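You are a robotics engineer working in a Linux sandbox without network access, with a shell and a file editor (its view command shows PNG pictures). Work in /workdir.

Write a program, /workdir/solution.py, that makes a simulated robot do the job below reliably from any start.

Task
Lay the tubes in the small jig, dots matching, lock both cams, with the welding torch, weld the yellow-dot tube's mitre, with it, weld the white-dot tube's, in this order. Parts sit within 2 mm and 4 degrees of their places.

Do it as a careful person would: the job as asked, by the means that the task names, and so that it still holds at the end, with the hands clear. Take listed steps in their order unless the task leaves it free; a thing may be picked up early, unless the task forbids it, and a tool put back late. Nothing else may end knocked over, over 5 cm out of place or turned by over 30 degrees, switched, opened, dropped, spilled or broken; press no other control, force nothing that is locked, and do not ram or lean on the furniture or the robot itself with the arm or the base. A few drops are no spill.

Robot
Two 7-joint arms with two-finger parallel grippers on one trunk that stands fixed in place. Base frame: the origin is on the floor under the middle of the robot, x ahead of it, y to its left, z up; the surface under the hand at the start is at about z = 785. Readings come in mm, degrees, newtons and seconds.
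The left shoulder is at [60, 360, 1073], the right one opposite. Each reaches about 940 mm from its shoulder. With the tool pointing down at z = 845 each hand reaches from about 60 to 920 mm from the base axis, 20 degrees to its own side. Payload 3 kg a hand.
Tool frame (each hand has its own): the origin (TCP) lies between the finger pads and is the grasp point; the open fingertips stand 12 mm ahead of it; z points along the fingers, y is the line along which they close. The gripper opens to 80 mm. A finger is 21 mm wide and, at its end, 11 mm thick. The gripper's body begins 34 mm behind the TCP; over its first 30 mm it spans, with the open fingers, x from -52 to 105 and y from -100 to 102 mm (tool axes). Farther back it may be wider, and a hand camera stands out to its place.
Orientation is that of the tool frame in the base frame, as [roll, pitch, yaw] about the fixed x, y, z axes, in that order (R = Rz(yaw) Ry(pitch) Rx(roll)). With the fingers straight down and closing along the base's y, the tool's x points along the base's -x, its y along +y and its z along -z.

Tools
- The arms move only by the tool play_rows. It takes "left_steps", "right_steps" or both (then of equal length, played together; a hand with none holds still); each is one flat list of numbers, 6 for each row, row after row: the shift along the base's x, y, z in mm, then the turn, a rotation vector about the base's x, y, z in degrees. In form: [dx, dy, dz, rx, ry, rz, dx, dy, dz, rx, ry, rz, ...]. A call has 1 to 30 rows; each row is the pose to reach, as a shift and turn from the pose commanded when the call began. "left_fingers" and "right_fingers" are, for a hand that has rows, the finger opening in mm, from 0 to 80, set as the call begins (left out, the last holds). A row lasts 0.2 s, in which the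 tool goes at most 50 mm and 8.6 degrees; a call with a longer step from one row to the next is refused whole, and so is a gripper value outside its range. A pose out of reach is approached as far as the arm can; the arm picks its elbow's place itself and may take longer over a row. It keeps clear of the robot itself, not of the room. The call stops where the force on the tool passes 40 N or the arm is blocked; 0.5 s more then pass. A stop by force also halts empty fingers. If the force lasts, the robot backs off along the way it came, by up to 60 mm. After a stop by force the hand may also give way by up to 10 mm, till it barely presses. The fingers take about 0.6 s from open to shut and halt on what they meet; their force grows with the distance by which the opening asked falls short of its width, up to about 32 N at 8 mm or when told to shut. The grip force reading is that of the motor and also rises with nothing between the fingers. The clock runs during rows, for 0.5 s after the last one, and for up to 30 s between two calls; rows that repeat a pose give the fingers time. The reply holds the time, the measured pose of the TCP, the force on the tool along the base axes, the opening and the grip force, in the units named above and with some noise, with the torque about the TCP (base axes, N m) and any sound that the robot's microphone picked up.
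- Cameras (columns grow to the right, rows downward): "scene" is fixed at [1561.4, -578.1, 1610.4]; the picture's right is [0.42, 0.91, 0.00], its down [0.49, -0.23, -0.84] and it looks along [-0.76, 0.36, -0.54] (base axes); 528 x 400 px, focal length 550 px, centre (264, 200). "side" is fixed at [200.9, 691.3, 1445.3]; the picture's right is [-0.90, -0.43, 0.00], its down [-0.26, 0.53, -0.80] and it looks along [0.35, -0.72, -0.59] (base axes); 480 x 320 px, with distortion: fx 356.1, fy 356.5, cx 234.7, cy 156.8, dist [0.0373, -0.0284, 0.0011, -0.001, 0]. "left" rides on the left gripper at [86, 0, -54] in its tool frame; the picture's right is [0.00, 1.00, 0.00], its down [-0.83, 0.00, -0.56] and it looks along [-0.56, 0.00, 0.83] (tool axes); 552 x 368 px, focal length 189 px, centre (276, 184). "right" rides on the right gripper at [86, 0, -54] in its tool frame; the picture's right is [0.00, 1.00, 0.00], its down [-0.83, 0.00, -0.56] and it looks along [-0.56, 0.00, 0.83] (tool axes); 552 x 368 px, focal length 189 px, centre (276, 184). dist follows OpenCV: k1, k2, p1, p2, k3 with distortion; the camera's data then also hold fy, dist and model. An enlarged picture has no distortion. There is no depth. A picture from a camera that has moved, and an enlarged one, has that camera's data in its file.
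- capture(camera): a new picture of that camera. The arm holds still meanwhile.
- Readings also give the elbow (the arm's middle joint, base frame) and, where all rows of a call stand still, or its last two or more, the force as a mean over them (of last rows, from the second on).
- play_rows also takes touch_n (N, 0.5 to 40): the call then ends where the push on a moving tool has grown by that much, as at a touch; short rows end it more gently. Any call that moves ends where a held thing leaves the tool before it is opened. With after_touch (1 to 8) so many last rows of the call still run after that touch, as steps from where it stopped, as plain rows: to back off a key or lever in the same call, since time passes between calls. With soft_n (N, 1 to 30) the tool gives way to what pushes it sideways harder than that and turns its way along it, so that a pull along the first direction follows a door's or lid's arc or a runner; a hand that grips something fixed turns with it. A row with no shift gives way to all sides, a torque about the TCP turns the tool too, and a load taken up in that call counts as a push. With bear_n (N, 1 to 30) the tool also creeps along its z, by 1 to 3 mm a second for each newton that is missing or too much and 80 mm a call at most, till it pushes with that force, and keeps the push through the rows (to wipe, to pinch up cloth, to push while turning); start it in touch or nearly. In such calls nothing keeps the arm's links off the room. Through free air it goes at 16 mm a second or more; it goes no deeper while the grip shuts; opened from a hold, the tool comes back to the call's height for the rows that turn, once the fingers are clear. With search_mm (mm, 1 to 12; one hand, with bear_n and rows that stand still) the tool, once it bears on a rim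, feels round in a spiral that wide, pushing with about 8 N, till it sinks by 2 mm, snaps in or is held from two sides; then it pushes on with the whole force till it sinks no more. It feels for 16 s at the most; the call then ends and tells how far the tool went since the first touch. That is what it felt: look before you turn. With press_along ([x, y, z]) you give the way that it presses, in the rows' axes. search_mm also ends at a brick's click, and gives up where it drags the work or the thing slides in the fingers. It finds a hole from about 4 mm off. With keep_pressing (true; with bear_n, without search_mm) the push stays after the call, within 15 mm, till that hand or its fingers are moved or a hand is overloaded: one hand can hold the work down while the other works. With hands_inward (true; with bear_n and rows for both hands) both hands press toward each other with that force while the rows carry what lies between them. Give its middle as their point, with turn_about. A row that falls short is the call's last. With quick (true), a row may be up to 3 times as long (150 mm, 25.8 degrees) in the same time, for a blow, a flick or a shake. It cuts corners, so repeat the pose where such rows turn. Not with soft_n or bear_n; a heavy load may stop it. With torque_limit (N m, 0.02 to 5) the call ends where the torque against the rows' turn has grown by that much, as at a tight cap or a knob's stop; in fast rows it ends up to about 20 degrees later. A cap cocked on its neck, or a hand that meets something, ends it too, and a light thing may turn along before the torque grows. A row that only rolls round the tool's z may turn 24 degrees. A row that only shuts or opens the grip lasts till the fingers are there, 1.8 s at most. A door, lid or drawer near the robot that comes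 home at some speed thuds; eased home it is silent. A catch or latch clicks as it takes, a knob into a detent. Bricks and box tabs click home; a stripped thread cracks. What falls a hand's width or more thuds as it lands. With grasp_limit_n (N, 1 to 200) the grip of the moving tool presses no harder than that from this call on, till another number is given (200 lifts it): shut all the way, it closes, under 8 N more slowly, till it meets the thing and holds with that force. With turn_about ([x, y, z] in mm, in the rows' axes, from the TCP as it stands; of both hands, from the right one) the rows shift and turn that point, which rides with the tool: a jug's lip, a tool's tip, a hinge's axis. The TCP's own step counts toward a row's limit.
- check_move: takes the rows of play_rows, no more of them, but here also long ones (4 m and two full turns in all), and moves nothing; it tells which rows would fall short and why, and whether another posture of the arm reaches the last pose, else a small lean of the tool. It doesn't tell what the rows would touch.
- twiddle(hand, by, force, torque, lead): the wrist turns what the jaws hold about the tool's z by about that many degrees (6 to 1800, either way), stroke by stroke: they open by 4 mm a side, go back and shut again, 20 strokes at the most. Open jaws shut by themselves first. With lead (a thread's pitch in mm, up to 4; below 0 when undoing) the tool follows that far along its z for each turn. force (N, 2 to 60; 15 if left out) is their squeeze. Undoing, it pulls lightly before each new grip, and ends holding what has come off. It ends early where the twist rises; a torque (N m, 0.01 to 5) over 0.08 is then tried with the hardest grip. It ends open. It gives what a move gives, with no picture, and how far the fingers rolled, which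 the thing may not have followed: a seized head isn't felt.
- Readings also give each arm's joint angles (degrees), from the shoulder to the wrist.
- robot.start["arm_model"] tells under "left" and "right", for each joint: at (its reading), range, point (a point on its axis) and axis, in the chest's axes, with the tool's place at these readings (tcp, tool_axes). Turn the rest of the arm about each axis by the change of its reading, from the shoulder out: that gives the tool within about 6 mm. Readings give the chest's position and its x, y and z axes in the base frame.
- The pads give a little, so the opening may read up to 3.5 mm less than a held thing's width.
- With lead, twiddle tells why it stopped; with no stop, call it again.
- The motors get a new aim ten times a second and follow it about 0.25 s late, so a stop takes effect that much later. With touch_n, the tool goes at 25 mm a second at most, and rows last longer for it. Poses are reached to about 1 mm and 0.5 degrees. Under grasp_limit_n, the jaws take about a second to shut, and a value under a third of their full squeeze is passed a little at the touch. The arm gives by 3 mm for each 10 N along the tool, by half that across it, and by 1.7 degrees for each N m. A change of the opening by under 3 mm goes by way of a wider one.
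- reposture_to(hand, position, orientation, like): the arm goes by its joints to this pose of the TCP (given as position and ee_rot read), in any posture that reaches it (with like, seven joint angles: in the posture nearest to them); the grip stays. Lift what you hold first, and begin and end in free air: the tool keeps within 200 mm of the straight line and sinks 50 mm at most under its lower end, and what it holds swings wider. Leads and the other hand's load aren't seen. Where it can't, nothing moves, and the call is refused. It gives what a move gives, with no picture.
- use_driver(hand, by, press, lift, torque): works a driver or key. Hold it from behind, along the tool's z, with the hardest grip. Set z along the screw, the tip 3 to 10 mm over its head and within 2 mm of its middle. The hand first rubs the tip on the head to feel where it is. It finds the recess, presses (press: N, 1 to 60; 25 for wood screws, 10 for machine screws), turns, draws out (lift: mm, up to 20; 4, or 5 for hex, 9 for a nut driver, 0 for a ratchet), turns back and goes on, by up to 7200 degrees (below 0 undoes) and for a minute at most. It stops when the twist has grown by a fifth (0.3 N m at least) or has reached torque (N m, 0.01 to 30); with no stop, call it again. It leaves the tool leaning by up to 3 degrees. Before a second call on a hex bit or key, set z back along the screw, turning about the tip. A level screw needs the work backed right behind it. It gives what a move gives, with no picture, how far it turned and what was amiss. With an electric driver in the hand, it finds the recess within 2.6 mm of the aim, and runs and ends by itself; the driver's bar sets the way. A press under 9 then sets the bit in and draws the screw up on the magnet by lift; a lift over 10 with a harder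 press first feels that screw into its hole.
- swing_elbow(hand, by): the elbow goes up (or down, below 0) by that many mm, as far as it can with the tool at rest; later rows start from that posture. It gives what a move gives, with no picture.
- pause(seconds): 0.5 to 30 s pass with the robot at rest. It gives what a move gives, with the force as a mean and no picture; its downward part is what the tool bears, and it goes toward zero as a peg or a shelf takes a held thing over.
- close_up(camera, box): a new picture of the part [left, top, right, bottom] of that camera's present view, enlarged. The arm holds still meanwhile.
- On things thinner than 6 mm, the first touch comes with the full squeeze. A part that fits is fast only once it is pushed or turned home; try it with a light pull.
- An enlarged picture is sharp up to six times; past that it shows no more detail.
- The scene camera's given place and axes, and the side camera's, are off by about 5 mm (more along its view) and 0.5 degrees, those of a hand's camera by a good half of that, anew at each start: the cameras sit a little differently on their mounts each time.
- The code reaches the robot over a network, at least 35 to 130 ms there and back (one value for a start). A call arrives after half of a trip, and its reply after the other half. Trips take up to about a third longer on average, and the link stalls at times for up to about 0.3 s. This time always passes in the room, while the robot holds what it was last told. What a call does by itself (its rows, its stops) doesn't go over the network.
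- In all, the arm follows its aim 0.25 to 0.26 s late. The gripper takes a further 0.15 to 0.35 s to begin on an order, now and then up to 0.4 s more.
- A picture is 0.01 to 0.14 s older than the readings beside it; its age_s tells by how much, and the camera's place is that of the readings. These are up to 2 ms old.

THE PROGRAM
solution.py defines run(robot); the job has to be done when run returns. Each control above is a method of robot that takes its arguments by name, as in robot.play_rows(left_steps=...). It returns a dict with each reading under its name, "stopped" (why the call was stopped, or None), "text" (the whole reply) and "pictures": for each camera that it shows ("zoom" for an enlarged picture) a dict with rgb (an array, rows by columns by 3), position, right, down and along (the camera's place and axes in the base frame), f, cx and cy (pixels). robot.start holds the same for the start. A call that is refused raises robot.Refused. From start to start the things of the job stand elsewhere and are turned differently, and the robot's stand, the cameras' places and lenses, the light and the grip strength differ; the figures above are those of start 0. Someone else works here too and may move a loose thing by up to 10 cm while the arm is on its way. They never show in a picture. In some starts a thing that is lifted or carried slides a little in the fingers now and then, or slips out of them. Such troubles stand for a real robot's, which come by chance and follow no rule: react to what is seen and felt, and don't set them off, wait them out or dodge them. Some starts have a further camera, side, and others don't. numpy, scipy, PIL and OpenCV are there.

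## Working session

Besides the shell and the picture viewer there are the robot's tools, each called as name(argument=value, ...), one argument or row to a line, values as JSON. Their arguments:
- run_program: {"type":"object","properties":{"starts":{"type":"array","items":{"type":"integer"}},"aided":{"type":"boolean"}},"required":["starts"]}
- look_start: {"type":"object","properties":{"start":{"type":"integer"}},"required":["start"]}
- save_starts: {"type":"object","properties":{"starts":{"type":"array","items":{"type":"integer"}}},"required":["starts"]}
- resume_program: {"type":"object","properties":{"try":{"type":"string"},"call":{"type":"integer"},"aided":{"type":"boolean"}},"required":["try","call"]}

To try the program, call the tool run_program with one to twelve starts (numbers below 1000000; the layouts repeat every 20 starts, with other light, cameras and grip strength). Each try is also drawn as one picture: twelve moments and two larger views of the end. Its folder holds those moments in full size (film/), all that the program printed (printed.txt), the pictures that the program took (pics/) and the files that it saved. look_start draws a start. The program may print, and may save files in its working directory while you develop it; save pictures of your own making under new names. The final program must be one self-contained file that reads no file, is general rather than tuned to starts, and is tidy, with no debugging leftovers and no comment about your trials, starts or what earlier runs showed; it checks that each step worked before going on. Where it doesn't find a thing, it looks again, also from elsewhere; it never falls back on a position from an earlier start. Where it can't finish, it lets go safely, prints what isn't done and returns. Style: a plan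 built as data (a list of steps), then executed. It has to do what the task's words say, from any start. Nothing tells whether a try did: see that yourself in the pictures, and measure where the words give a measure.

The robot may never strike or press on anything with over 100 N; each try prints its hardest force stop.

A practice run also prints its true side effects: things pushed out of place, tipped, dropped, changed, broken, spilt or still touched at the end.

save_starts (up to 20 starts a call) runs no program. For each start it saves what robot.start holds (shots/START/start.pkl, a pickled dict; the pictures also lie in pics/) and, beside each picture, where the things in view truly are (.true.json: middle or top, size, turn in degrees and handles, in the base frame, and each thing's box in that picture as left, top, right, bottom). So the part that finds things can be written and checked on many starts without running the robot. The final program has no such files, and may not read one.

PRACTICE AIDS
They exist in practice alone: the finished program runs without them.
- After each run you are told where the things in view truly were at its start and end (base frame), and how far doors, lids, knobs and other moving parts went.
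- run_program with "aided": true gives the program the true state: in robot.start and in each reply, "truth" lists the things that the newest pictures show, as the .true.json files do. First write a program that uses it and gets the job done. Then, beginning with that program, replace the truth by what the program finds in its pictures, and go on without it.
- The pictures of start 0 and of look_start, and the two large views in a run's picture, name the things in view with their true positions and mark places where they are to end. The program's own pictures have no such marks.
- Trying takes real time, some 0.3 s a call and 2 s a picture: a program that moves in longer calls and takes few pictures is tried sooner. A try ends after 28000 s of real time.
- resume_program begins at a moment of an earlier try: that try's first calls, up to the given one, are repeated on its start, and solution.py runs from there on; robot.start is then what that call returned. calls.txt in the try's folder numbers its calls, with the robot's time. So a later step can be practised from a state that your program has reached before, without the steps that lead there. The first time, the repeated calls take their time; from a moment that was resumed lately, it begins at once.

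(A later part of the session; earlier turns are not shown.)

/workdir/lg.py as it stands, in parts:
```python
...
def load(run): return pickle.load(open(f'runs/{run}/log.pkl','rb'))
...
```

```bash
cd /workdir && cat src/c_shapes.py src/d_parts.py && cat hook.py x6.py ev.py lw.py
```

```text
# ---------------------------------------------------------------- shapes and their outlines

SECTION = 25.0
DIAGONAL = SECTION * np.sqrt(2)
WALL = 1.5


class Tube:
    """The edges of a square tube along x with a dot on top, from its outline in plan, listed anticlockwise."""

    def __init__(self, corners):
        corners = np.c_[corners, np.zeros(len(corners))]
        spans = np.roll(corners, -1, 0) - corners
        up = np.array([0.0, 0.0, 1.0])
        sides = unit(np.cross(spans, up))
        edges = []
        for i, (corner, span, side) in enumerate(zip(corners, spans, sides)):
            top = corner + SECTION / 2 * up
            edges += [(top, span, side, up), (top - SECTION * up, span, side, -up),
                      (top, -SECTION * up, side, sides[i - 1])]
            if span[1]:
                across, down = np.array([span, -SECTION * up]) * (1 - 2 * WALL / SECTION)
                first = corner + (span - across - down) / 2
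                edges += [(first, across, side, side), (first + down, across, side, side),
                          (first, down, side, side), (first + across, down, side, side)]
        rows = []
        for start, span, face, other in edges:
            count = int(min(norm(span) / 2.5, 24))
            rows += [(start + span * (k + 1) / (count + 1), unit(span), face, other) for k in range(count)]
        for angle in range(0, 360, 15):
            spoke, tangent, _ = rotation(z=angle).T
            rows.append((DOT_RADIUS * spoke + (SECTION / 2 + PAINT) * up, tangent, up, up))
        self.points, self.tangents, self.faces, self.others = np.moveaxis(np.array(rows), 1, 0)

    def outline(self, eye):
        """Points and directions of the edges that show from `eye`."""
        sight = unit(eye - self.points)
        shown = np.maximum((sight * self.faces).sum(1), (sight * self.others).sum(1)) > 0.05
        return self.points[shown], self.tangents[shown]


class Edges:
    """The edges in a view, for telling how well a shape at some pose lies on them."""

    def __init__(self, view, blur):
        self.view = view
        shade = cv2.GaussianBlur(np.log(view.rgb.astype(np.float32) + 25), (0, 0), blur)
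        gx, gy = (cv2.Sobel(shade, -1, *order, scale=blur / 8) for order in ((1, 0), (0, 1)))
        self.tensor = np.dstack([(gx * gx).mean(2), (gx * gy).mean(2), (gy * gy).mean(2)])

    def strengths(self, points, tangents):
        """From 0 to 1: how clear an edge runs through each point in the given direction."""
        tx, ty = np.moveaxis(unit(self.view.project(points + tangents) - self.view.project(points)), -1, 0)
        xx, xy, yy = np.moveaxis(self.view.sample(self.tensor, points), -1, 0)
        along = xx * tx * tx + 2 * xy * tx * ty + yy * ty * ty
        across = np.sqrt(np.maximum(xx + yy - 5 * along, 0))
        return across / (across + 0.04)


def matches(edges, shape, pose, moves):
    """How well the shape lies on the edges after each move (shift and turn in its own frame)."""
    turns = pose.R @ Rotation.from_rotvec(moves[:, 3:], degrees=True).as_matrix()
    turns, places = turns.transpose(0, 2, 1), (pose @ moves[:, :3])[:, None]
    total = 0.0
    for one in edges:
        points, tangents = shape.outline(pose.inverse @ one.view.pose.p)
        total = total + one.strengths(points @ turns + places, tangents @ turns).mean(1)
    return total / len(edges)


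def match(edges, shape, pose):
    return float(matches(edges, shape, pose, np.zeros((1, 6)))[0])


def fit(edges, shape, pose, spread, about=(0.0, 0.0, 0.0), rounds=10, count=160):
    """The best pose near `pose`, and its match, by a narrowing random search.

    `spread` gives the likely shifts and turns in the shape's frame; the turns go round `about`."""
    rng = np.random.default_rng(0)
    root, about = np.diag(np.array(spread, float)), np.array(about)
    for _ in range(rounds):
        tries = rng.normal(size=(count, len(root))) @ root * (np.arange(count) > 0)[:, None]
        moves = tries.copy()
        moves[:, :3] += about - Rotation.from_rotvec(tries[:, 3:], degrees=True).apply(about)
        top = np.argsort(-matches(edges, shape, pose, moves))[:count // 10]
        pose = pose @ Pose(moves[top[0], :3], rotation(*moves[top[0], 3:]))
        root = np.linalg.qr(np.vstack([0.35 * root, 0.8 * (tries[top] - tries[top[0]]) / np.sqrt(len(top))]))[1]
    return pose, match(edges, shape, pose)


# ---------------------------------------------------------------- the three parts

class Part:
    """A mitred square tube: x runs along it, z out of its dotted face; `seat` is in the jig's frame."""

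    def __init__(self, name, colour, corners, seat):
        self.name, self.colour, self.seat = name, colour, seat
        self.shape = Tube(corners)


BAR = Part('red-dot bar', 'red', [(-80, -12.5), (80, -12.5), (55, 12.5), (-55, 12.5)],
           Pose([0, 0, 12.5]))
YELLOW = Part('yellow-dot tube', 'yellow', [(-70, -12.5), (70, -12.5), (45, 12.5), (-70, 12.5)],
              Pose([-67.5, 57.5, 12.5], rotation(z=-90)))
WHITE = Part('white-dot tube', 'white', [(-70, -12.5), (45, -12.5), (70, 12.5), (-70, 12.5)],
             Pose([67.5, 57.5, 12.5], rotation(z=-90)))
PARTS = (BAR, YELLOW, WHITE)
DOT_IN_PART = np.array([0.0, 0.0, SECTION / 2 + PAINT])
AXIS = np.outer(np.linspace(-60, 60, 13), [1.0, 0.0, 0.0])
WAYS_ROUND = [Pose(R=rotation(x=roll) @ rotation(z=flip)) for roll in range(0, 360, 90) for flip in (0, 180)]


def best(scored, count):
    """The highest of some (thing, score) pairs."""
    return sorted(scored, key=lambda item: -item[1])[:count]


def peaks(strength, count, spacing):
    """Indices of the highest separate peaks of a map."""
    tops = np.argwhere((strength == cv2.dilate(strength, np.ones((spacing, spacing)))) & (strength > 0))
    return sorted(map(tuple, tops), key=lambda index: -strength[index])[:count]


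def dot_places(views, part, centre, height):
    """Likely places of a part's dot at a height over the table, with their strengths."""
    step = 2.0
    grid = plane_grid([*centre[:2], TABLE_Z + height + PAINT], 220, 260, step)
    strength = cv2.GaussianBlur(sum(dot_map(view, part.colour, grid, step) for view in views), (0, 0), 1.5)
    return [(grid[index], strength[index]) for index in peaks(strength, 4, 9) if strength[index] > 0.3]


def poses_by_dot(edges, part, dot, tilts):
    """The part turned about its dot to suit the edges best, and the same end for end."""
    turns = Rotation.from_euler('ZY', list(product(range(0, 360, 3), tilts)), degrees=True)
    moves = np.c_[-turns.apply(DOT_IN_PART), turns.as_rotvec(degrees=True)]
    move = moves[matches(edges, part.shape, Pose(dot), moves).argmax()]
    return [Pose(dot + move[:3], rotation(*move[3:]) @ rotation(z=flip)) for flip in (0, 180)]


def search_part(views, part, centre):
    """Pose of a part that lies flat on the table with its dot up; or None."""
    edges = [Edges(view, 1.2) for view in views]
    found = [fit(edges, part.shape, pose, (1.5, 1.5, 0, 0, 0, 1.5), rounds=6)
             for dot, _ in dot_places(views, part, centre, SECTION) for pose in poses_by_dot(edges, part, dot, [0])]
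    return next((pose for pose, quality in best(found, 1) if quality > 0.42), None)


def frame_along(middle, direction):
    """The frame with x along a direction and y level."""
    return Pose(middle, rotation(z=bearing(direction)) @ rotation(y=-np.degrees(np.arcsin(unit(direction)[2]))))


def axis_gap(pose, other):
    """How far apart the axes of two parts are."""
    return float(np.linalg.norm((pose @ AXIS)[:, None] - other @ AXIS, axis=-1).min())


def line_strength(edges, lines):
    """How clearly each row of points lies on a straight edge."""
    tangents = unit(lines[..., -1:, :] - lines[..., :1, :]) + 0 * lines
    return np.mean([one.strengths(lines, tangents).mean(-1) for one in edges], 0)


def straight_edges(edges, centre):
    """Rows of points along the straight edges of each view, at the heights where the other views see them too."""
    heights, detector = TABLE_Z + np.arange(0.0, 80.0, 2.0), cv2.createLineSegmentDetector(0, 0.8, 0.6, 1.0)
    for one in edges:
        view, others = one.view, [other for other in edges if other is not one]
        segments = detector.detect(cv2.cvtColor(view.rgb, cv2.COLOR_RGB2GRAY))[0]
        for rays in view.rays(np.reshape([] if segments is None else segments, (-1, 2, 2)) + 0.5):
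            firsts, lasts = (view.pose.p + np.outer(heights - view.pose.p[2], ray / ray[2]) for ray in rays)
            length = norm(lasts[15] - firsts[15])
            if 30 < length < 190 and norm(firsts[15] - centre) < 260:
                first, last = np.nonzero(np.abs(heights[:, None] - heights) < 0.7 * length)
                lines = np.linspace(firsts[first], lasts[last], 12, axis=1)
                yield lines[line_strength(others, lines).argmax()]


def tubes_by_edge(edges, line):
    """Poses of the square tubes that have a line as one long edge and suit the views best, with their strengths."""
    frame, weight = frame_along(line.mean(0), line[-1] - line[0]), min(norm(line[-1] - line[0]), 110) ** 0.4
    rolls = np.arange(0, 360, 5)
    spokes = np.array([frame.R @ rotation(x=roll)[:, 1] for roll in rolls])[:, None]
    near, far = (line_strength(edges, line + radius * spokes) for radius in (SECTION, DIAGONAL))
    strength = weight * (line_strength(edges, line) + near + np.roll(near, -90 // 5) + np.roll(far, -45 // 5))
    return [(frame @ Pose(R=rotation(x=rolls[index])) @ Pose([0, SECTION / 2, SECTION / 2]), strength[index])
            for _, index in peaks(strength[None], 2, 5)]


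def search_fallen(views, part, centre, possible):
    """Pose of a part that lies any way round or on other things, among those that are `possible`; or None."""
    def refined(poses):
        found = [fit(edges, part.shape, pose, (3, 1, 1.5, 4, 2, 1.5)) for pose in poses]
        return best([(pose, quality) for pose, quality in found if possible(pose)], 1)

    edges = [Edges(view, 1.2) for view in views]
    tubes = [tube for line in straight_edges(edges, centre) for tube in tubes_by_edge(edges, line) if possible(tube[0])]
    slides, by_edge = np.outer(np.arange(-66, 67, 2), [1.0, 0, 0, 0, 0, 0]), []
    for (tube, _), way in product(best(tubes, 30), WAYS_ROUND):
        scores = matches(edges, part.shape, tube @ way, slides)
        by_edge.append((tube @ way @ Pose(slides[scores.argmax(), :3]), scores.max()))
    dots = [dot for height in range(25, 76, 5) for dot in dot_places(views, part, centre, height)]
    by_dot = [(pose, match(edges, part.shape, pose)) for dot, _ in best(dots, 12)
              for pose in poses_by_dot(edges, part, dot, range(-24, 25, 8)) if possible(pose)]
    found = refined(pose for pose, _ in best(by_edge, 10) + best(by_dot, 4))
    found = refined(pose @ way for pose, _ in found for way in WAYS_ROUND)
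    return next((pose for pose, quality in found if quality > 0.49), None)


def sight_part(view, part, guess):
    """Pose of a part close to `guess`, by its dot or, where glare hides that, by its outline alone; or None."""
    dot = dot_centre(view, part.colour, guess @ DOT_IN_PART)
    if dot is None:
        pose, _ = fit([Edges(view, 3.0)], part.shape, guess, (2, 1.5, 0, 0, 0, 1))
        pose, quality = fit([Edges(view, 1.2)], part.shape, pose, (0.7, 0.5, 0, 0, 0, 0.5))
        return pose if quality > 0.45 else None
    guess = guess.shifted(dot - guess @ DOT_IN_PART)
    pose, quality = fit([Edges(view, 1.2)], part.shape, guess, (0, 0, 0, 0, 0, 1.5))
    return pose if quality > 0.25 else None


# ======== development hooks ========
import pickle as _pk, sys as _sys, functools as _ft, time as _time
np.set_printoptions(precision=2,suppress=True,linewidth=200)
_STATES=[]; _LOG=[]; _ST={'stack':[]}
def _w(*a):
    with open('log.txt','a') as f: f.write(' '*len(_ST['stack'])+' '.join(_fmt(x) for x in a)+'\n')
def _fmt(x):
    if isinstance(x,Pose): return '<%s %s>'%(np.round(x.p,1),np.round(Rotation.from_matrix(x.R).as_euler('xyz',degrees=True),1))
    if isinstance(x,(tuple,list)): return '('+' '.join(_fmt(y) for y in x)+')'
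    if isinstance(x,(float,np.floating)): return '%.2f'%x
    if isinstance(x,Part): return x.colour
    if isinstance(x,Cam): return x.colour+'cam'
    if isinstance(x,(View,Job,dict)): return '.'
    return str(x)
class _Spy:
    def __init__(s,r): s.r=r; s.start=dict(r.start); s.Refused=r.Refused; s.n=0; s.last=r.start
    def __getattr__(s,k):
        def f(**a):
            s.n+=1
            _STATES.append((s.n-1,_freeze(_ST['job'])))
            try: r=getattr(s.r,k)(**a)
            except s.r.Refused as e: _w('REFUSED',k,str(e)); raise
            if k in('capture','close_up'):
                P=r['pictures'][a['camera'] if k=='capture' else 'zoom']; job=_ST['job']
                _LOG.append(dict(tag='/'.join(_ST['stack']),n=s.n,hand=a['camera'],pic=P,truth=r.get('truth'),mount=getattr(job,a['camera']).mount,jig=job.jig and (job.jig.p,job.jig.R),
                    left=(job.left.pose.p,job.left.pose.R),right=(job.right.pose.p,job.right.pose.R),held=job.torch_in_hand and (job.torch_in_hand.p,job.torch_in_hand.R)))
                _ST['T']={t['name']:t for t in r.get('truth') or []}
                _w('#%d pic %d'%(s.n,len(_LOG)-1),a['camera'])
                if _ST['stack'][-1:] and _ST['stack'][-1].startswith('survey'): _ST.setdefault('TT',{}).update(_ST['T'])
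            else:
                s.last=r
                ex=[l for l in r['text'].split('\n') if not any(l.startswith(q) for q in('clock','left_','right_','chest','left joints','right joints','stops so'))]
                if k!='pause' or ex:
                    hs=[h for h in('left','right') if h+'_steps' in a or a.get('hand')==h]
                    _w('#%d'%s.n,r['clock'],k[:4],*[(h[0],len(a.get(h+'_steps',[]))//6,r[h+'_position'],'F',r[h+'_wrist_force'],'T',np.array(r[h+'_ft_torque'])@Rotation.from_euler('xyz',r[h+'_ee_rot'],degrees=True).as_matrix(),'gap',r[h+'_finger_gap'],'q',[int(x) for x in r[h+'_joint angles']]) for h in hs],'!!' if ex else '',*ex)
            return r
        return f
def _trace(f,name):
    @_ft.wraps(f)
    def g(*a,**k):
        lab=name+''.join(':'+x.colour for x in a if isinstance(x,(Part,Cam)))
        _w('>',lab); _ST['stack'].append(lab)
        try: r=f(*a,**k)
        finally: _ST['stack'].pop()
        ex=_ST['job'].torch_in_hand if 'track' in name or 'tip' in name else None
        _w('<',lab,r,*(['tip in hand',ex@WIRE_TIP,ex] if ex else [])); return r
    return g
_SKIP={'welding_turn','guide_torch','tip','holds_part','holds_torch','torch_at','seam_point','trigger_pose','lifting_path','park','twist','room','other_parts'}
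_orig={}
for _k,_v in list(vars(Job).items()):
    if callable(_v) and not _k.startswith('_') and _k not in _SKIP: _orig[_v]=_trace(_v,_k); setattr(Job,_k,_orig[_v])
PLAN=[(t,_orig.get(f,f),*a) for t,f,*a in PLAN]
def _show(name):
    f=globals()[name]
    def g(*a,**k):
        r=f(*a,**k); _w('  =',name,r)
        if name in('search_fallen','search_part'):
            t=_ST.get('TT',{}).get({'red':'mitred bar'}.get(a[1].colour,a[1].name))
            if t and r: _w('   true',a[1].colour,'err',r.p-t['centre'],'tilt %.0f/%.0f'%(np.degrees(np.arccos(min(r.R[2,2],1))),t['tilt']),'q',match([Edges(v,1.2) for v in a[0]],a[1].shape,r))
            elif t and name=='search_fallen': _w('   true MISSED',t['centre'],t['tilt'])
        return r
    globals()[name]=g
for _k in('search_jig','calibrate','cable_across','search_part','search_fallen','sight_part','search_torch','cam_angle'): _show(_k)
_init=Job.__init__
def _init2(s,robot): _ST['job']=s; _init(s,robot)
Job.__init__=_init2
_run=run
def run(robot):
    t=_time.time()
    try: _run(_Spy(robot))
    finally: _pk.dump(dict(log=_LOG,states=_STATES),open('log.pkl','wb')); _w('real s',_time.time()-t)
def _thaw(v):
    if isinstance(v,tuple) and len(v)==2 and getattr(v[1],'shape',0)==(3,3): return Pose(*v)
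    if isinstance(v,set): return {p for p in PARTS if p.colour in v}
    if isinstance(v,dict): return {{p.colour:p for p in (BAR,YELLOW,WHITE)}.get(k,k):_thaw(x) for k,x in v.items()}
    return v
def _fr(v):
    if isinstance(v,Pose): return (v.p,v.R)
    if isinstance(v,set): return {k.colour for k in v}
    if isinstance(v,dict): return {getattr(k,'colour',k):_fr(x) for k,x in v.items()}
    return v
def _freeze(job):
    st={k:_fr(v) for k,v in vars(job).items() if k not in('rig','left','right') and not callable(v)}
    st['mounts']={h:getattr(job,h).mount for h in('left','right')}; return st

_seat=Job.seat_part
def _seat2(job,part,grip):
    h=job.left
    rng=_ST.setdefault('rng',np.random.default_rng(int(abs(job.rig.robot.start['left_position'][0]*1000+job.jig.p[0]*977))))
    if _ST.setdefault('drops',0)<3 and rng.uniform()<0.6:
        _ST['drops']+=1
        seat=job.jig@part.seat; over=(seat@grip).shifted(5*job.jig.R[:,1]).raised(CARRY_HEIGHT)
        rows=h.route([h.pose.at_height(over.p[2]),over],35,8)
        k=int(len(rows)*rng.uniform(0.35,1.0))
        h.follow(rows[:max(k-2,1)])
        if job.holds_part(): h.follow((rows+[over]*6)[max(k-2,1):k+3],fingers=45)
        _w('DROP',k,len(rows),h.pose)
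        return False
    return _seat(job,part,grip)
Job.seat_part=_seat2
PLAN=PLAN[:7]+PLAN[-2:]
import sys,glob,re
for r in sorted(glob.glob('runs/'+sys.argv[1])):
    print('==',r[5:],open(r+'/printed.txt').read().strip()[-200:]); n=0; out=[]
    for l in open(r+'/log.txt'):
        t=l.strip(); m=re.match(r'#(\d+)',t)
        if m: n=m.group(1)
        if 'left the tool' in t: out.append(f'#{n} SLIP')
        elif t.startswith('DROP'): out.append(f'#{n} drop')
        elif 'REFUSED' in t or 'real s' in t: out.append(t[:150])
        elif 'out of reach' in t: out.append(f'#{n} reach')
        elif 'passed 40' in t or 'blocked' in t: out.append(f'#{n} FORCE')
        elif t.startswith('= search_fallen None'): out.append('fallen None')
        elif t.startswith('= search_fallen'): fal=1; out.append('F')
        elif t.startswith('true') and out and (out[-1] in('F','fallen None')):
            out[-1]+=' '+re.sub(r' +',' ',re.sub(r'(\.\d)\d(?=[ \]])',r'\1',t[5:]))
        elif re.match(r'> (rearrange|set_down|bear_along)',t): out.append(f'#{n} '+t[2:].split(':')[0])
        elif re.match(r'< (set_down|pick_part):\w+ None',t) or re.match(r'< (seat_part|is_seated):\w+ False',t): out.append(t[2:].replace('_part','').replace(' False','!').replace(' None','!'))
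        elif re.match(r'< lay:',t): out.append('['+t[2:].split()[0]+']\n')
    print(' '+'; '.join(out))
import sys,re
run,a,b=sys.argv[1],int(sys.argv[2]),int(sys.argv[3]); on=False
for l in open(f'runs/{run}/log.txt'):
    t=l.strip(); m=re.match(r'#(\d+)',t)
    if m: on=a<=int(m.group(1))<=b
    if on and not t.startswith('> track_torch') and not re.match(r'#\d+ pic',t):
        t=re.sub(r'(\.\d)0\b',r'\1',t); t=re.sub(r' +',' ',t)
        if '-q' not in sys.argv: t=re.sub(r' q \([^)]*\)','',t)
        print(t[:260])
```

```bash
cd /workdir && python3 ev.py '032_start13' | cut -c1-3000; python3 lw.py 032_start13 244 262
```

```text
== 032_start13 The job is done.
 #46 drop; is_seated:red!; [lay:red]
; #92 drop; is_seated:yellow!; fallen None MISSED (498.0 65.0 818.00) 90; fallen None MISSED (498.0 65.0 818.00) 90; F yellow err [-0.8 0.6 1.1] tilt 87/90 q 0.58; #125 rearrange; #128 set_down; #132 bear_along; F yellow err [-0.4 -0.8 0.2] tilt 94/90 q 0.57; #150 rearrange; #153 set_down; #157 bear_along; F yellow err [ 0.2 -1.5 0.4] tilt 94/90 q 0.57; #175 rearrange; #178 set_down; #182 bear_along; [lay:yellow]
; #231 drop; is_seated:white!; F white err [ 0.9 0.8 -0.0] tilt 89/90 q 0.62; #244 rearrange; #247 set_down; #251 bear_along; F white err [-0.1 -1.0 0.3] tilt 93/90 q 0.57; #269 rearrange; #272 set_down; #276 bear_along; F white err [ 0.5 -1.4 -0.6] tilt 92/90 q 0.58; #294 rearrange; #297 set_down; #301 bear_along; F white err [ 0.3 -0.9 0.9] tilt 93/90 q 0.61; #319 rearrange; #322 set_down; #326 bear_along; F white err [ 0.1 -1.5 0.0] tilt 93/90 q 0.58; #344 rearrange; #347 set_down; #351 bear_along; F white err [ 0.4 -0.7 1.3] tilt 94/90 q 0.58; #369 rearrange; #374 set_down; #378 bear_along; F white err [ 0.1 -1.8 0.4] tilt 94/90 q 0.59; #396 rearrange; #399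 set_down; #403 bear_along; F white err [ 0.6 -0.6 0.7] tilt 93/90 q 0.57; #421 rearrange; #424 set_down; #428 bear_along; F white err [ 0.6 -0.8 0.3] tilt 93/90 q 0.59; #446 rearrange; #449 set_down; #453 bear_along; F white err [-0.4 -1.7 0.1] tilt 92/90 q 0.57; #471 rearrange; #474 set_down; #478 bear_along; F white err [-0.2 -1.0 0.5] tilt 93/90 q 0.60; #496 rearrange; #499 set_down; #503 bear_along; F white err [-0.3 -1.3 0.4 ] tilt 93/90 q 0.59; #521 rearrange; #524 set_down; #528 bear_along; F white err [-0.3 -1.2 0.7] tilt 93/90 q 0.59; #546 rearrange; #551 set_down; #555 bear_along; F white err [-0.1 -2.0 -0.6] tilt 94/90 q 0.58; #573 rearrange; #576 set_down; #580 bear_along; F white err [ 0.4 -0.9 -0.1] tilt 94/90 q 0.57; #598 rearrange; #601 set_down; #605 bear_along; F white err [-0.3 -0.8 0.7] tilt 93/90 q 0.58; #623 rearrange; #626 set_down; #630 bear_along; F white err [ 0.1 -1.3 1.0] tilt 92/90 q 0.58; #648 rearrange; #651 set_down; #655 bear_along; [lay:white]
; real s 1950.68
= search_part None
= search_fallen <[565. 202.8 797. ] [-88.8 0.4 0.9]>
true white err [ 0.96 0.8 -0.02] tilt 89/90 q 0.62
< survey:white <[565. 202.8 797. ] [-88.8 0.4 0.9]>
< find_part:white <[565. 202.8 797. ] [-88.8 0.4 0.9]>
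> rearrange:white
#245 549.0 play (l 11 (566.0 202.0 849.2) F (0.0 -0.5 0.5) T [ 0. -0.01 0.02] gap 36.5)
#246 551.4 play (l 9 (565.3 202.3 808.7) F (-1.0 0.4 -0.6) T [-0.01 0.03 0. ] gap 36.5)
#247 553.2 play (l 4 (565.3 202.3 808.7) F (0.1 1.7 -1.1) T [-0.01 -0.04 -0.02] gap 24.6)
> set_down:white
#248 556.1 play (l 11 (539.5 264.1 835.0) F (-0.3 0.4 -2.6) T [ 0.02 -0.02 0.01] gap 24.6)
#249 559.0 play (l 10 (537.7 261.1 808.7) F (-0.6 0.0 0.0) T [0.01 0.06 0.04] gap 24.6) !! stopped in row 10 (left hand): the force on the tool changed by as much as was asked; the commanded pose now lies on the row's line, as far along as the tool got
> let_go
#250 560.6 play (l 4 (536.5 261.5 808.6) F (0.1 -0.5 -0.2) T [ 0.01 0.05 -0.02] gap 34.7)
#251 562.2 play (l 5 (536.6 260.8 844.3) F (-1.3 -0.5 -0.5) T [-0. 0.01 -0.01] gap 34.7)
< let_go None
< set_down:white <[538. 262.6 797.9] [ 0. 0. -0.6]>
> bear_along
#252 563.6 play (l 4 (538.2 246.4 851.2) F (-0.4 -0.5 0.1) T [ 0.01 -0.02 0. ] gap 34.7)
#253 565.4 play (l 4 (538.3 246.4 851.1) F (-0.5 -0.2 -1.0) T [-0.01 -0.01 -0.02] gap 0.0)
#254 566.4 play (l 2 (537.3 245.7 827.3) F (-0.7 -0.1 0.3) T [0. 0.02 0.01] gap 0.0)
#255 567.4 play (l 2 (538.4 246.2 827.1) F (-0.6 -0.4 -0.4) T [ 0.01 0. -0.01] gap 0.0)
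#256 568.4 play (l 2 (537.0 245.3 827.4) F (-0.3 -1.3 0.3) T [ 0.01 0.02 -0. ] gap 0.0)
#257 570.3 play (l 7 (538.0 246.7 821.8) F (-0.5 0.8 -0.1) T [-0.01 -0.01 -0.04] gap 0.0) !! stopped in row 6 (left hand): the force on the tool changed by as much as was asked; the commanded pose now lies on the row's line, as far along as the tool got
#258 574.1 play (l 16 (538.1 227.5 819.9) F (-1.3 0.4 7.1) T [ 0.06 -0.03 0.01] gap 0.0)
#259 575.3 play (l 3 (536.9 222.0 857.0) F (-0.4 -0.6 0.0) T [ 0.03 0.04 -0.04] gap 0.0)
< bear_along None
< rearrange:white None
> find_part:white
> survey:white
#260 579.7 play (l 19 (567.1 250.6 1001.8) F (0.5 -0.6 0.7) T [ 0.04 -0.03 -0.01] gap 0.0)
#261 583.9 play (l 18 (599.6 282.7 1100.8) F (0.5 -0.4 0.0) T [-0.02 0.02 -0.02] gap 0.0)
```

```bash
cd /workdir && cat x5.py; sed -n 305,335p src/h_job.py; ls runs | tail -30
```

```text
def _truth(job,name):
    job.left.picture(); t=_ST['T'].get(name); _w('TRUTH',t and (t['centre'],t['yaw'],t['tilt'])); return t
def _exp(job):
    h=job.left; name='white-dot tube'
    T={t['name']:t for t in job.rig.robot.start['truth']}
    t=T[name]; y0=wrap(2*(t['yaw']))/2
    def frame(t):
        yaw=y0+wrap(2*(t['yaw']-y0))/2
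        return Pose([*t['centre'][:2],TABLE_Z],rotation(z=yaw))
    F=frame(t); top=F@Pose([-8,0,25+12],DOWN)
    h.travel(top.raised(40),fingers=0)
    for k,(tilt,d,N,sg) in enumerate([(0,3,6,-1),(0,5,6,1),(12,6,6,-1),(20,8,6,1),(20,5,6,-1),(12,9,6,1),(20,11,6,-1),(6,6,10,1)]):
        t=_truth(job,name); F=frame(t)
        if sg<0: F=F@Pose(R=rotation(z=180))
        R=rotation(x=-tilt)@(DOWN if sg>0 else rotation(z=180)@DOWN)
        # the fingertips' face touches the leading top edge d mm from its rear side
        P=F@Pose([0,12.5,25],rotation(x=-tilt))@Pose([0,11-d,12],(DOWN if sg>0 else rotation(z=180)@DOWN))
        h.move(P.raised(30)); h.move(P.raised(6),exact=True); left=h.feel_toward(P.raised(-4),3,step=1.5)
        _w('variant',tilt,d,N,sg,'touch at',left-4)
        p=h.pose
        h.follow([p]*2+[p.shifted(F.R[:,1]*1.5*(j+1)) for j in range(20)],bear_n=N)
        h.move(h.pose.shifted(F.R[:,1]*6).raised(40))
    _truth(job,name)
PLAN=[('x',_exp)]

    def lock(self, cam):
        hand = self.left

        def grip(angle):
            return self.jig @ cam.knob(angle) @ Pose([0, 0, 3.5], rotation(z=90 - 90 * cam.side) @ DOWN)

        def seen_angle():
            return cam_angle(hand.picture(), self.jig, cam)[0]

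        hand.untwist()
        hand.travel(grip(0).at_height(CLEAR_Z), fingers=30)
        for _ in range(3):
            angle = max(seen_angle(), 0.0)
            if angle > 84:
                return
            hand.move(grip(angle).raised(25), exact=True)
            if hand.feel_toward(grip(angle), 8, step=5) < 3:
                hand.set_fingers(0)
                if 14 < hand.gap < 21:
                    hand.follow([grip(a) for a in np.linspace(angle, 91.5, 29)] + [grip(91.5)])
                hand.set_fingers(30)
            hand.move(hand.pose.at_height(CLEAR_Z), speed=25)
        if seen_angle() <= 84:
            raise Setback(f'the {cam.colour} cam did not lock')

    def check_parts(self):
        strays = self.stray_parts()
        if strays:
            raise Setback(f'the {strays[0].name} is off its place')

028_start71
028_start72
028_start75
028_start76
029_start0
029_start2
029_start3
029_start5
030_start0
030_start5
031_start0
031_start10
031_start11
031_start12
031_start13
031_start14
031_start2
031_start20
031_start23
031_start3
031_start5
031_start7
032_start1
032_start10
032_start13
032_start14
032_start23
032_start46
032_start62
032_start65
```

```bash
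cd /workdir && for r in 032_start13 032_start23 032_start1 032_start10 032_start65 032_start14 032_start46 032_start62; do echo == $r; grep -E "= search_fallen|< set_down|play .l 16|= search_part <" runs/$r/log.txt | sed -E 's/ +/ /g; s/ T \[.*//; s/(\.[0-9])0/\1/g' | awk '/set_down/{f=3} f>0{print; f--}' | head -24; done
```

```text
== 032_start13
 < set_down:yellow <[538. 262.6 797.9] [ 0. 0. -0.6]>
 #139 301.2 play (l 16 (538.2 227.3 818.3) F (-1.5 5.6 4.5)
 #145 316.0 play (l 16 (538.8 350.4 1092.2) F (0.1 -0.2 -1.8)
 < set_down:yellow <[538. 262.6 797.9] [ 0. 0. -0.6]>
 #164 364.3 play (l 16 (538.2 227.4 820.4) F (-1.3 1.8 7.1)
 = search_part <[490.2 378.2 797.5] [ 0. 0. 30.7]>
 < set_down:yellow <[538. 262.6 797.9] [ 0. 0. -0.6]>
 #189 429.0 play (l 16 (539.7 227.6 817.5) F (-2.1 6.2 6.3)
 #195 443.8 play (l 16 (537.4 354.2 1093.8) F (0.4 -0.5 -0.3)
 < set_down:white <[538. 262.6 797.9] [ 0. 0. -0.6]>
 #258 574.1 play (l 16 (538.1 227.5 819.9) F (-1.3 0.4 7.1)
 = search_fallen <[535.8 259. 797.3] [-92.8 0.3 -1.2]>
 < set_down:white <[538. 262.6 797.9] [ 0. 0. -0.6]>
 #283 637.2 play (l 16 (536.9 229.0 817.1) F (-0.5 4.1 5.3)
 #289 652.1 play (l 16 (542.9 354.4 1093.5) F (-0.1 0.7 0.4)
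 < set_down:white <[538. 262.6 797.9] [ 0. 0. -0.6]>
 #308 699.7 play (l 16 (539.5 227.9 819.2) F (-0.8 3.1 5.1)
 #314 714.5 play (l 16 (536.4 350.3 1092.9) F (0.0 -0.1 -0.2)
 < set_down:white <[538. 262.6 797.9] [ 0. 0. -0.6]>
 #333 765.1 play (l 16 (538.2 227.9 819.8) F (-0.6 1.3 4.0)
 #339 780.2 play (l 16 (538.3 350.9 1091.9) F (0.4 -0.6 -0.2)
 < set_down:white <[538. 262.6 797.9] [ 0. 0. -0.6]>
 #358 833.5 play (l 16 (538.0 228.9 816.2) F (-0.2 5.4 4.7)
 #364 848.3 play (l 16 (536.2 354.9 1091.8) F (0.5 0.3 0.5)
== 032_start23
 < set_down:red <[636.1 132. 798.1] [ 0. 0. -0.3]>
 #74 155.0 play (l 16 (635.6 96.6 815.1) F (-0.5 -0.3 0.3)
 = search_part <[574.2 50.9 797.5] [ 0. 0. -179.]>
 < set_down:red <[636.1 132. 798.1] [ 0. 0. 179.7]>
 #101 219.6 play (l 16 (635.6 168.2 814.5) F (0.6 0.3 0.5)
 #107 234.2 play (l 16 (636.7 223.0 1093.3) F (-0.5 -0.7 -0.2)
 < set_down:red <[636.2 152. 798.1] [ 0. 0. -0.3]>
 #126 280.1 play (l 16 (636.7 189.0 815.1) F (0.1 0.2 -0.1)
 = search_part <[574.7 50.9 797.5] [ 0. 0. -178.7]>
 < set_down:red <[636.2 172. 798.1] [ 0. 0. -0.3]>
 #151 341.0 play (l 16 (637.1 208.4 815.3) F (0.1 -0.4 0.7)
 = search_part <[636. 186. 797.5] [0. 0. 1.1]>
== 032_start1
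 < set_down:red <[456.1 321.9 797.3] [ 0. 0. 89.8]>
 #85 198.7 play (l 16 (459.3 410.9 1093.3) F (-0.7 0.2 -0.1)
 = search_part <[457. 324.1 797.5] [ 0. 0. 89.4]>
 < set_down:red <[456.1 321.9 797.3] [ 0. 0. 89.8]>
 #139 330.3 play (l 16 (492.4 322.3 814.7) F (0.7 0.1 0.7)
 #144 341.0 play (l 16 (455.6 412.0 1092.1) F (0.2 -0.2 -0.3)
 < set_down:red <[476.1 321.8 797.3] [ 0. 0. -90.2]>
 #163 391.4 play (l 16 (439.5 322.2 815.0) F (-1.2 0.4 1.0)
 #168 402.2 play (l 16 (477.2 413.6 1093.0) F (0.6 -0.2 -0.3)
 < set_down:red <[456.1 321.9 797.3] [ 0. 0. -90.2]>
 #187 450.4 play (l 16 (419.4 321.3 818.7) F (-1.8 0.5 5.6)
 = search_part <[445.4 322.3 797.5] [ 0. 0. -89.2]>
== 032_start10
 < set_down:white <[633.6 261.9 797.8] [ 0. 0. -179.8]>
 #126 236.5 play (l 16 (632.2 354.7 1093.7) F (-1.1 -0.1 0.8)
 = search_part <[635.7 263.9 797.5] [ 0. 0. 179.7]>
== 032_start65
 < set_down:white <[583.5 211.4 797.5] [0. 0. 0.3]>
 #126 246.9 play (l 16 (583.5 303.5 1092.0) F (-0.1 0.4 1.0)
 = search_part <[582.8 212.5 797.5] [0. 0. 0.7]>
== 032_start14
== 032_start46
 < set_down:yellow <[575.2 172.4 797.9] [ 0. 0. -90.1]>
 #170 362.9 play (l 16 (577.2 232.1 1093.5) F (-0.3 0.4 -0.3)
 = search_part <[577. 173.2 797.5] [ 0. 0. -89.]>
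== 032_start62
 < set_down:red None
 #73 166.8 play (l 16 (480.6 202.7 1093.4) F (0.3 0.5 0.3)
 = search_part <[486. 111.9 797.5] [ 0. 0. -179.9]>
```

```bash
cd /workdir && for r in 032_start13 032_start23 032_start1; do echo == $r; python3 - <<E
import re
L=[l.strip() for l in open('runs/$r/log.txt')]
for i,l in enumerate(L):
    if l.startswith('< set_down'): s=l
    if l.startswith('< bear_along'):
        a=re.sub(r' +',' ',L[i-3])[:75]; b=re.sub(r' +',' ',L[i-2])[:75]
        nx=next(x for x in L[i:] if x.startswith('< find_part'))
        print(re.sub(r' +',' ',s[11:]),'|',re.search(r'\(l \d+ (\([^)]*\))',a).group(1),'|',b[b.index('(l'):],'|',re.sub(r' +',' ',nx[12:]))
E
done
```

```text
== 032_start13
yellow <[538. 262.6 797.9] [ 0. 0. -0.6]> | (538.00 245.30 821.00) | (l 16 (538.20 227.30 818.30) F (-1.50 5.60 4.50) T [ 0.22  | yellow <[540.5 259.2 797.3] [-94. -0.5 -0.8]>
yellow <[538. 262.6 797.9] [ 0. 0. -0.6]> | (537.80 246.00 822.00) | (l 16 (538.20 227.40 820.40) F (-1.30 1.80 7.10) T [ 0.03  | yellow <[540.2 258.5 797.4] [-94.3 -0.5 0.4]>
yellow <[538. 262.6 797.9] [ 0. 0. -0.6]> | (539.20 245.30 821.10) | (l 16 (539.70 227.60 817.50) F (-2.10 6.20 6.30) T [ 0.53  | yellow <[536.9 240.4 797.5] [0. 0. 0.4]>
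white <[538. 262.6 797.9] [ 0. 0. -0.6]> | (538.00 246.70 821.80) | (l 16 (538.10 227.50 819.90) F (-1.30 0.40 7.10) T [ 0.06  | white <[535.8 259. 797.3] [-92.8 0.3 -1.2]>
white <[538. 262.6 797.9] [ 0. 0. -0.6]> | (537.00 246.00 820.90) | (l 16 (536.90 229.00 817.10) F (-0.50 4.10 5.30) T [ 0.37  | white <[539.5 262.6 796.3] [-92.2 -0.1 0.2]>
white <[538. 262.6 797.9] [ 0. 0. -0.6]> | (539.70 246.40 821.60) | (l 16 (539.50 227.90 819.20) F (-0.80 3.10 5.10) T [ 0.15  | white <[536.3 260. 797.9] [-92.7 1.6 2.3]>
white <[538. 262.6 797.9] [ 0. 0. -0.6]> | (538.00 247.00 821.90) | (l 16 (538.20 227.90 819.80) F (-0.60 1.30 4.00) T [0.06 0 | white <[539.1 258.4 797. ] [-93.4 0.4 -0.4]>
white <[538. 262.6 797.9] [ 0. 0. -0.6]> | (538.20 245.60 820.40) | (l 16 (538.00 228.90 816.20) F (-0.20 5.40 4.70) T [ 0.44  | white <[536.5 263.3 798.3] [-94. 1.3 0.3]>
white <[538. 262.6 797.9] [ 0. 0. -0.6]> | (538.10 246.00 821.60) | (l 16 (538.40 227.60 819.10) F (-0.90 4.30 6.50) T [ 0.23  | white <[540.1 258.2 797.5] [-93.6 0.8 -0.1]>
white <[538. 262.6 797.9] [ 0. 0. -0.6]> | (539.10 244.10 819.80) | (l 16 (538.90 229.20 815.50) F (0.30 8.40 5.00) T [ 0.54 - | white <[539.6 265.3 797.7] [-93.1 0.1 -0.1]>
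white <[538. 262.6 797.9] [ 0. 0. -0.6]> | (538.20 244.10 821.50) | (l 16 (538.80 226.70 819.30) F (0.00 6.30 7.50) T [ 0.24  | white <[537.7 257.1 797.4] [-93.2 0.4 -0.4]>
white <[538. 262.6 797.9] [ 0. 0. -0.6]> | (539.00 246.20 821.50) | (l 16 (538.80 227.30 819.30) F (-0.60 2.40 6.80) T [ 0.17 | white <[537.6 259.2 797.2] [-92.3 0.1 -1.3]>
white <[538. 262.6 797.9] [ 0. 0. -0.6]> | (536.50 244.80 821.60) | (l 16 (536.90 227.30 819.70) F (-2.40 3.00 6.40) T [0.12  | white <[538.7 261. 797.6] [-93.4 0.7 -0.5]>
white <[538. 262.6 797.9] [ 0. 0. -0.6]> | (537.50 245.70 821.40) | (l 16 (537.40 227.90 818.90) F (-1.20 3.60 5.50) T [0.16  | white <[538.7 259.7 797.4] [-93.3 0.8 -1.3]>
white <[538. 262.6 797.9] [ 0. 0. -0.6]> | (539.30 246.30 821.50) | (l 16 (538.80 227.30 818.60) F (0.10 3.30 6.40) T [0.16 0 | white <[535.6 258.7 797.8] [-92.7 0.6 -0.5]>
white <[538. 262.6 797.9] [ 0. 0. -0.6]> | (538.30 245.20 821.10) | (l 16 (538.30 227.80 818.50) F (-1.20 4.60 6.70) T [ 0.27 | white <[537.8 260. 796.4] [-94.3 0.3 -0.8]>
white <[538. 262.6 797.9] [ 0. 0. -0.6]> | (536.60 245.50 821.20) | (l 16 (536.90 227.60 818.90) F (-0.40 4.90 5.40) T [0.26  | white <[539.5 259.1 796.9] [-93.7 0.4 0.1]>
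white <[538. 262.6 797.9] [ 0. 0. -0.6]> | (536.40 245.80 822.00) | (l 16 (536.60 227.00 820.00) F (-1.20 5.10 8.00) T [ 0.12 | white <[537.7 258.2 797.8] [-93. 0.1 -1. ]>
white <[538. 262.6 797.9] [ 0. 0. -0.6]> | (537.70 246.30 821.90) | (l 16 (537.40 227.50 820.10) F (-0.10 2.00 6.50) T [ 0.05 | white <[537.1 258.7 798.1] [-92.4 1.1 -0.3]>
white <[538. 262.6 797.9] [ 0. 0. -0.6]> | (538.50 245.80 820.60) | (l 16 (539.10 229.30 816.10) F (-0.80 6.00 4.10) T [ 0.4  | white <[539.1 242.2 797.5] [ 0. 0. -1.5]>
== 032_start23
red <[636.1 132. 798.1] [ 0. 0. -0.3]> | (635.90 115.90 821.40) | (l 16 (635.60 96.60 815.10) F (-0.50 -0.30 0.30) T [ 0.02 - | red <[637.2 123.4 798.4] [-93.5 0.1 177.9]>
red <[636.1 132. 798.1] [ 0. 0. 179.7]> | (636.00 149.50 821.30) | (l 16 (635.60 168.20 814.50) F (0.60 0.30 0.50) T [-0.01 - | red <[634.9 141.4 797.5] [178. -0.2 -0.9]>
red <[636.2 152. 798.1] [ 0. 0. -0.3]> | (636.30 168.70 821.00) | (l 16 (636.70 189.00 815.10) F (0.10 0.20 -0.10) T [ 0.02  | red <[637.1 166.6 798.2] [90. -0. 2.6]>
red <[636.2 172. 798.1] [ 0. 0. -0.3]> | (637.20 188.90 821.10) | (l 16 (637.10 208.40 815.30) F (0.10 -0.40 0.70) T [-0. -0 | red <[636. 186. 797.5] [0. 0. 1.1]>
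== 032_start1
red <[456.1 321.9 797.3] [ 0. 0. 89.8]> | (473.50 322.30 820.80) | (l 16 (492.40 322.30 814.70) F (0.70 0.10 0.70) T [-0. -0. | red <[467.6 319.6 796.8] [-179.1 -0.2 -90.2]>
red <[476.1 321.8 797.3] [ 0. 0. -90.2]> | (458.30 321.70 820.70) | (l 16 (439.50 322.20 815.00) F (-1.20 0.40 1.00) T [-0.02  | red <[457.9 322.9 797.1] [-91.3 -0.1 -90.6]>
red <[456.1 321.9 797.3] [ 0. 0. -90.2]> | (439.40 321.40 821.70) | (l 16 (419.40 321.30 818.70) F (-1.80 0.50 5.60) T [-0.06  | red <[445.4 322.3 797.5] [ 0. 0. -89.2]>
```

```bash
cd /workdir && grep -nE "DROP|< pick_part|< find_part|< find_jig|= calibrate" runs/032_start23/log.txt | sed -E 's/ +/ /g' | cut -c1-220; grep -E -B8 -A14 "DROP" runs/032_start23/log.txt | tail -24 | sed -E 's/ +/ /g' | cut -c1-200; ls runs/032_start23; python3 - <<'E'
import json,glob
for s in range(20):
    T=json.load(open(glob.glob(f'shots/{s}/pics/*scene.true.json')[0]))
    T=T if isinstance(T,list) else T.get('things',T)
    print(s,[(t['name'][:10],[round(x) for x in t['centre'][:2]],round(t.get('yaw',0))) for t in T if 'tube' in t['name'] or 'bar' in t['name'] or 'jig' in t['name']])
E
```

```text
14: = calibrate ([-1.81 0.92 -1.28 0.11 -0.18 0.03 -0.01] <[ 664.7 -187.4 794.8] [0. 0. 0.]>)
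19:< find_jig None
33: = calibrate ([-0.55 -1.49 2.48 0.08 -0.07 -0.03 0.08] <[ 664.6 -188.1 795.6] [ 0. 0. -0.3]>)
52: < find_part:red <[679.8 132.8 797.5] [ 0. 0. -23.2]>
65: < pick_part:red <[-0.1 -1.2 11.8] [-179.8 14.2 179.6]>
68: DROP 8 17 <[671.4 -60.9 871.8] [180. 13.7 169.5]>
94: < find_part:red <[697.3 71.5 797.4] [-178.3 0.2 -22.1]>
135: < find_part:red <[637.2 123.4 798.4] [-93.5 0.1 177.9]>
178: < find_part:red <[634.9 141.4 797.5] [178. -0.2 -0.9]>
219: < find_part:red <[637.1 166.6 798.2] [90. -0. 2.6]>
259: < find_part:red <[636. 186. 797.5] [0. 0. 1.1]>
273: < pick_part:red <[ 0.7 0.3 11.6] [-179.9 14. 179.6]>
297: < find_part:yellow <[574.1 50.5 797.5] [ 0. 0. -179.]>
311: < pick_part:yellow <[-7.6 -0.3 11.6] [ 179.8 -0.2 -179.6]>
314: DROP 11 20 <[593.3 -69.9 871.3] [-179.9 -0.2 65.1]>
--
 #188 408.90 play (l 2 (582.20 50.30 828.50) F (0.30 0.40 0.10) T [-0.05 0.01 0.04] gap 34.80 q (-14 43 47 111 -45 45 -119)) 
 #189 409.80 play (l 2 (582.10 50.50 829.70) F (-0.60 -0.10 0.40) T [0.02 0. 0.04] gap 34.80 q (-14 43 47 111 -45 46 -119)) 
 #190 410.80 play (l 2 (582.10 51.00 828.60) F (-0.60 -0.70 0.90) T [0.01 0. 0.02] gap 34.80 q (-14 43 47 111 -45 45 -119)) 
 #191 412.10 play (l 4 (581.30 51.00 809.20) F (0.20 0.00 0.50) T [0.01 0.02 0.02] gap 34.80 q (-13 45 45 111 -47 43 -118)) 
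 #192 413.80 play (l 4 (581.50 51.20 809.10) F (-0.60 0.00 -1.00) T [-0.01 -0. 0.04] gap 24.70 q (-13 45 45 111 -47 43 -118)) 
 < pick_part:yellow <[-7.6 -0.3 11.6] [ 179.8 -0.2 -179.6]>
 #193 416.20 play (l 9 (585.90 3.20 871.30) F (0.30 -0.30 -1.80) T [-0.02 -0.03 -0. ] gap 24.70 q (-8 41 47 106 -38 49 -95)) 
 #194 417.70 play (l 5 (593.30 -69.90 871.30) F (0.60 -0.30 0.00) T [ 0.01 -0.04 0.01] gap 44.70 q (7 45 38 93 -33 53 -57)) 
 DROP 11 20 <[593.3 -69.9 871.3] [-179.9 -0.2 65.1]>
 > let_go
 #195 419.50 play (l 4 (593.10 -70.40 871.60) F (-0.20 -0.10 0.90) T [-0.01 0.02 -0.01] gap 34.60 q (7 45 38 93 -33 53 -57)) !! heard: thud
 #196 421.10 play (l 5 (592.80 -70.10 907.60) F (0.30 -0.90 -0.50) T [-0.03 -0.02 0.02] gap 34.60 q (6 41 40 93 -31 56 -58)) 
 < let_go None
 #198 pic 32 left
 > is_seated:yellow
 = sight_part None
 < is_seated:yellow False
 < lay_from:yellow False
 > find_part:yellow
 > survey:yellow
 #199 425.10 play (l 11 (654.10 -48.30 1099.10) F (0.30 0.20 0.10) T [-0.02 0.04 -0.02] gap 34.60 q (5 45 49 60 -27 89 -113)) 
 #201 pic 33 left
 #202 430.00 play (l 16 (592.70 21.50 1093.50) F (0.50 0.70 0.90) T [ 0.02 0.02 -0. ] gap 34.60 q (-16 16 51 103 -4 60 -54)) 
calls.txt
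film
film.png
log.pkl
log.txt
pics
printed.txt
solution.py
0 [('mitred bar', [576, 131], 91), ('yellow-dot', [558, 191], -5), ('white-dot ', [537, 298], 149)]
1 [('mitred bar', [435, 112], -89), ('yellow-dot', [464, 188], -10), ('white-dot ', [350, 308], 63)]
2 [('mitred bar', [501, 124], 60), ('yellow-dot', [414, 231], -156), ('white-dot ', [556, 271], -43)]
3 [('mitred bar', [680, 133], -114), ('yellow-dot', [576, 53], -177), ('white-dot ', [631, 307], -77)]
4 [('mitred bar', [610, 421], -41), ('yellow-dot', [625, 266], 2), ('white-dot ', [672, 313], -2)]
5 [('mitred bar', [549, 204], 66), ('yellow-dot', [653, 379], 34), ('white-dot ', [515, 375], -80)]
6 [('mitred bar', [616, 75], -74), ('yellow-dot', [667, 166], 17), ('white-dot ', [632, 292], -43)]
7 [('mitred bar', [545, 144], -84), ('yellow-dot', [637, 219], 172), ('white-dot ', [525, 377], 81)]
8 [('mitred bar', [509, 140], 88), ('yellow-dot', [496, 240], -28), ('white-dot ', [570, 345], -3)]
9 [('mitred bar', [649, 206], -90), ('yellow-dot', [624, 283], -11), ('white-dot ', [627, 400], 8)]
10 [('mitred bar', [603, 272], 104), ('yellow-dot', [582, 437], -164), ('white-dot ', [591, 357], -170)]
11 [('mitred bar', [487, 61], -85), ('yellow-dot', [488, 260], 162), ('white-dot ', [457, 171], -161), ('square tub', [864, 462], 0), ('square tub', [867, 483], 0), ('square tub', [870, 504], 0)]
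12 [('mitred bar', [525, 149], -105), ('yellow-dot', [481, 287], 97), ('white-dot ', [598, 303], 53)]
13 [('mitred bar', [474, 243], -85), ('yellow-dot', [541, 296], 5), ('white-dot ', [489, 378], 31)]
14 [('mitred bar', [558, 69], 96), ('yellow-dot', [629, 191], -116), ('white-dot ', [541, 309], -99), ('square tub', [914, 462], 0), ('square tub', [917, 483], 0)]
15 [('mitred bar', [541, 216], 117), ('yellow-dot', [632, 310], -172), ('white-dot ', [550, 415], -38)]
16 [('mitred bar', [537, 234], -93), ('yellow-dot', [494, 314], 22), ('white-dot ', [516, 455], 25)]
17 [('mitred bar', [505, 98], -82), ('yellow-dot', [491, 266], 175), ('white-dot ', [581, 184], -165), ('square tub', [864, 462], 0)]
18 [('mitred bar', [538, 238], -99), ('yellow-dot', [559, 307], 4), ('white-dot ', [510, 414], 170)]
19 [('mitred bar', [626, 255], -91), ('yellow-dot', [621, 503], 16), ('white-dot ', [631, 336], -8)]
```

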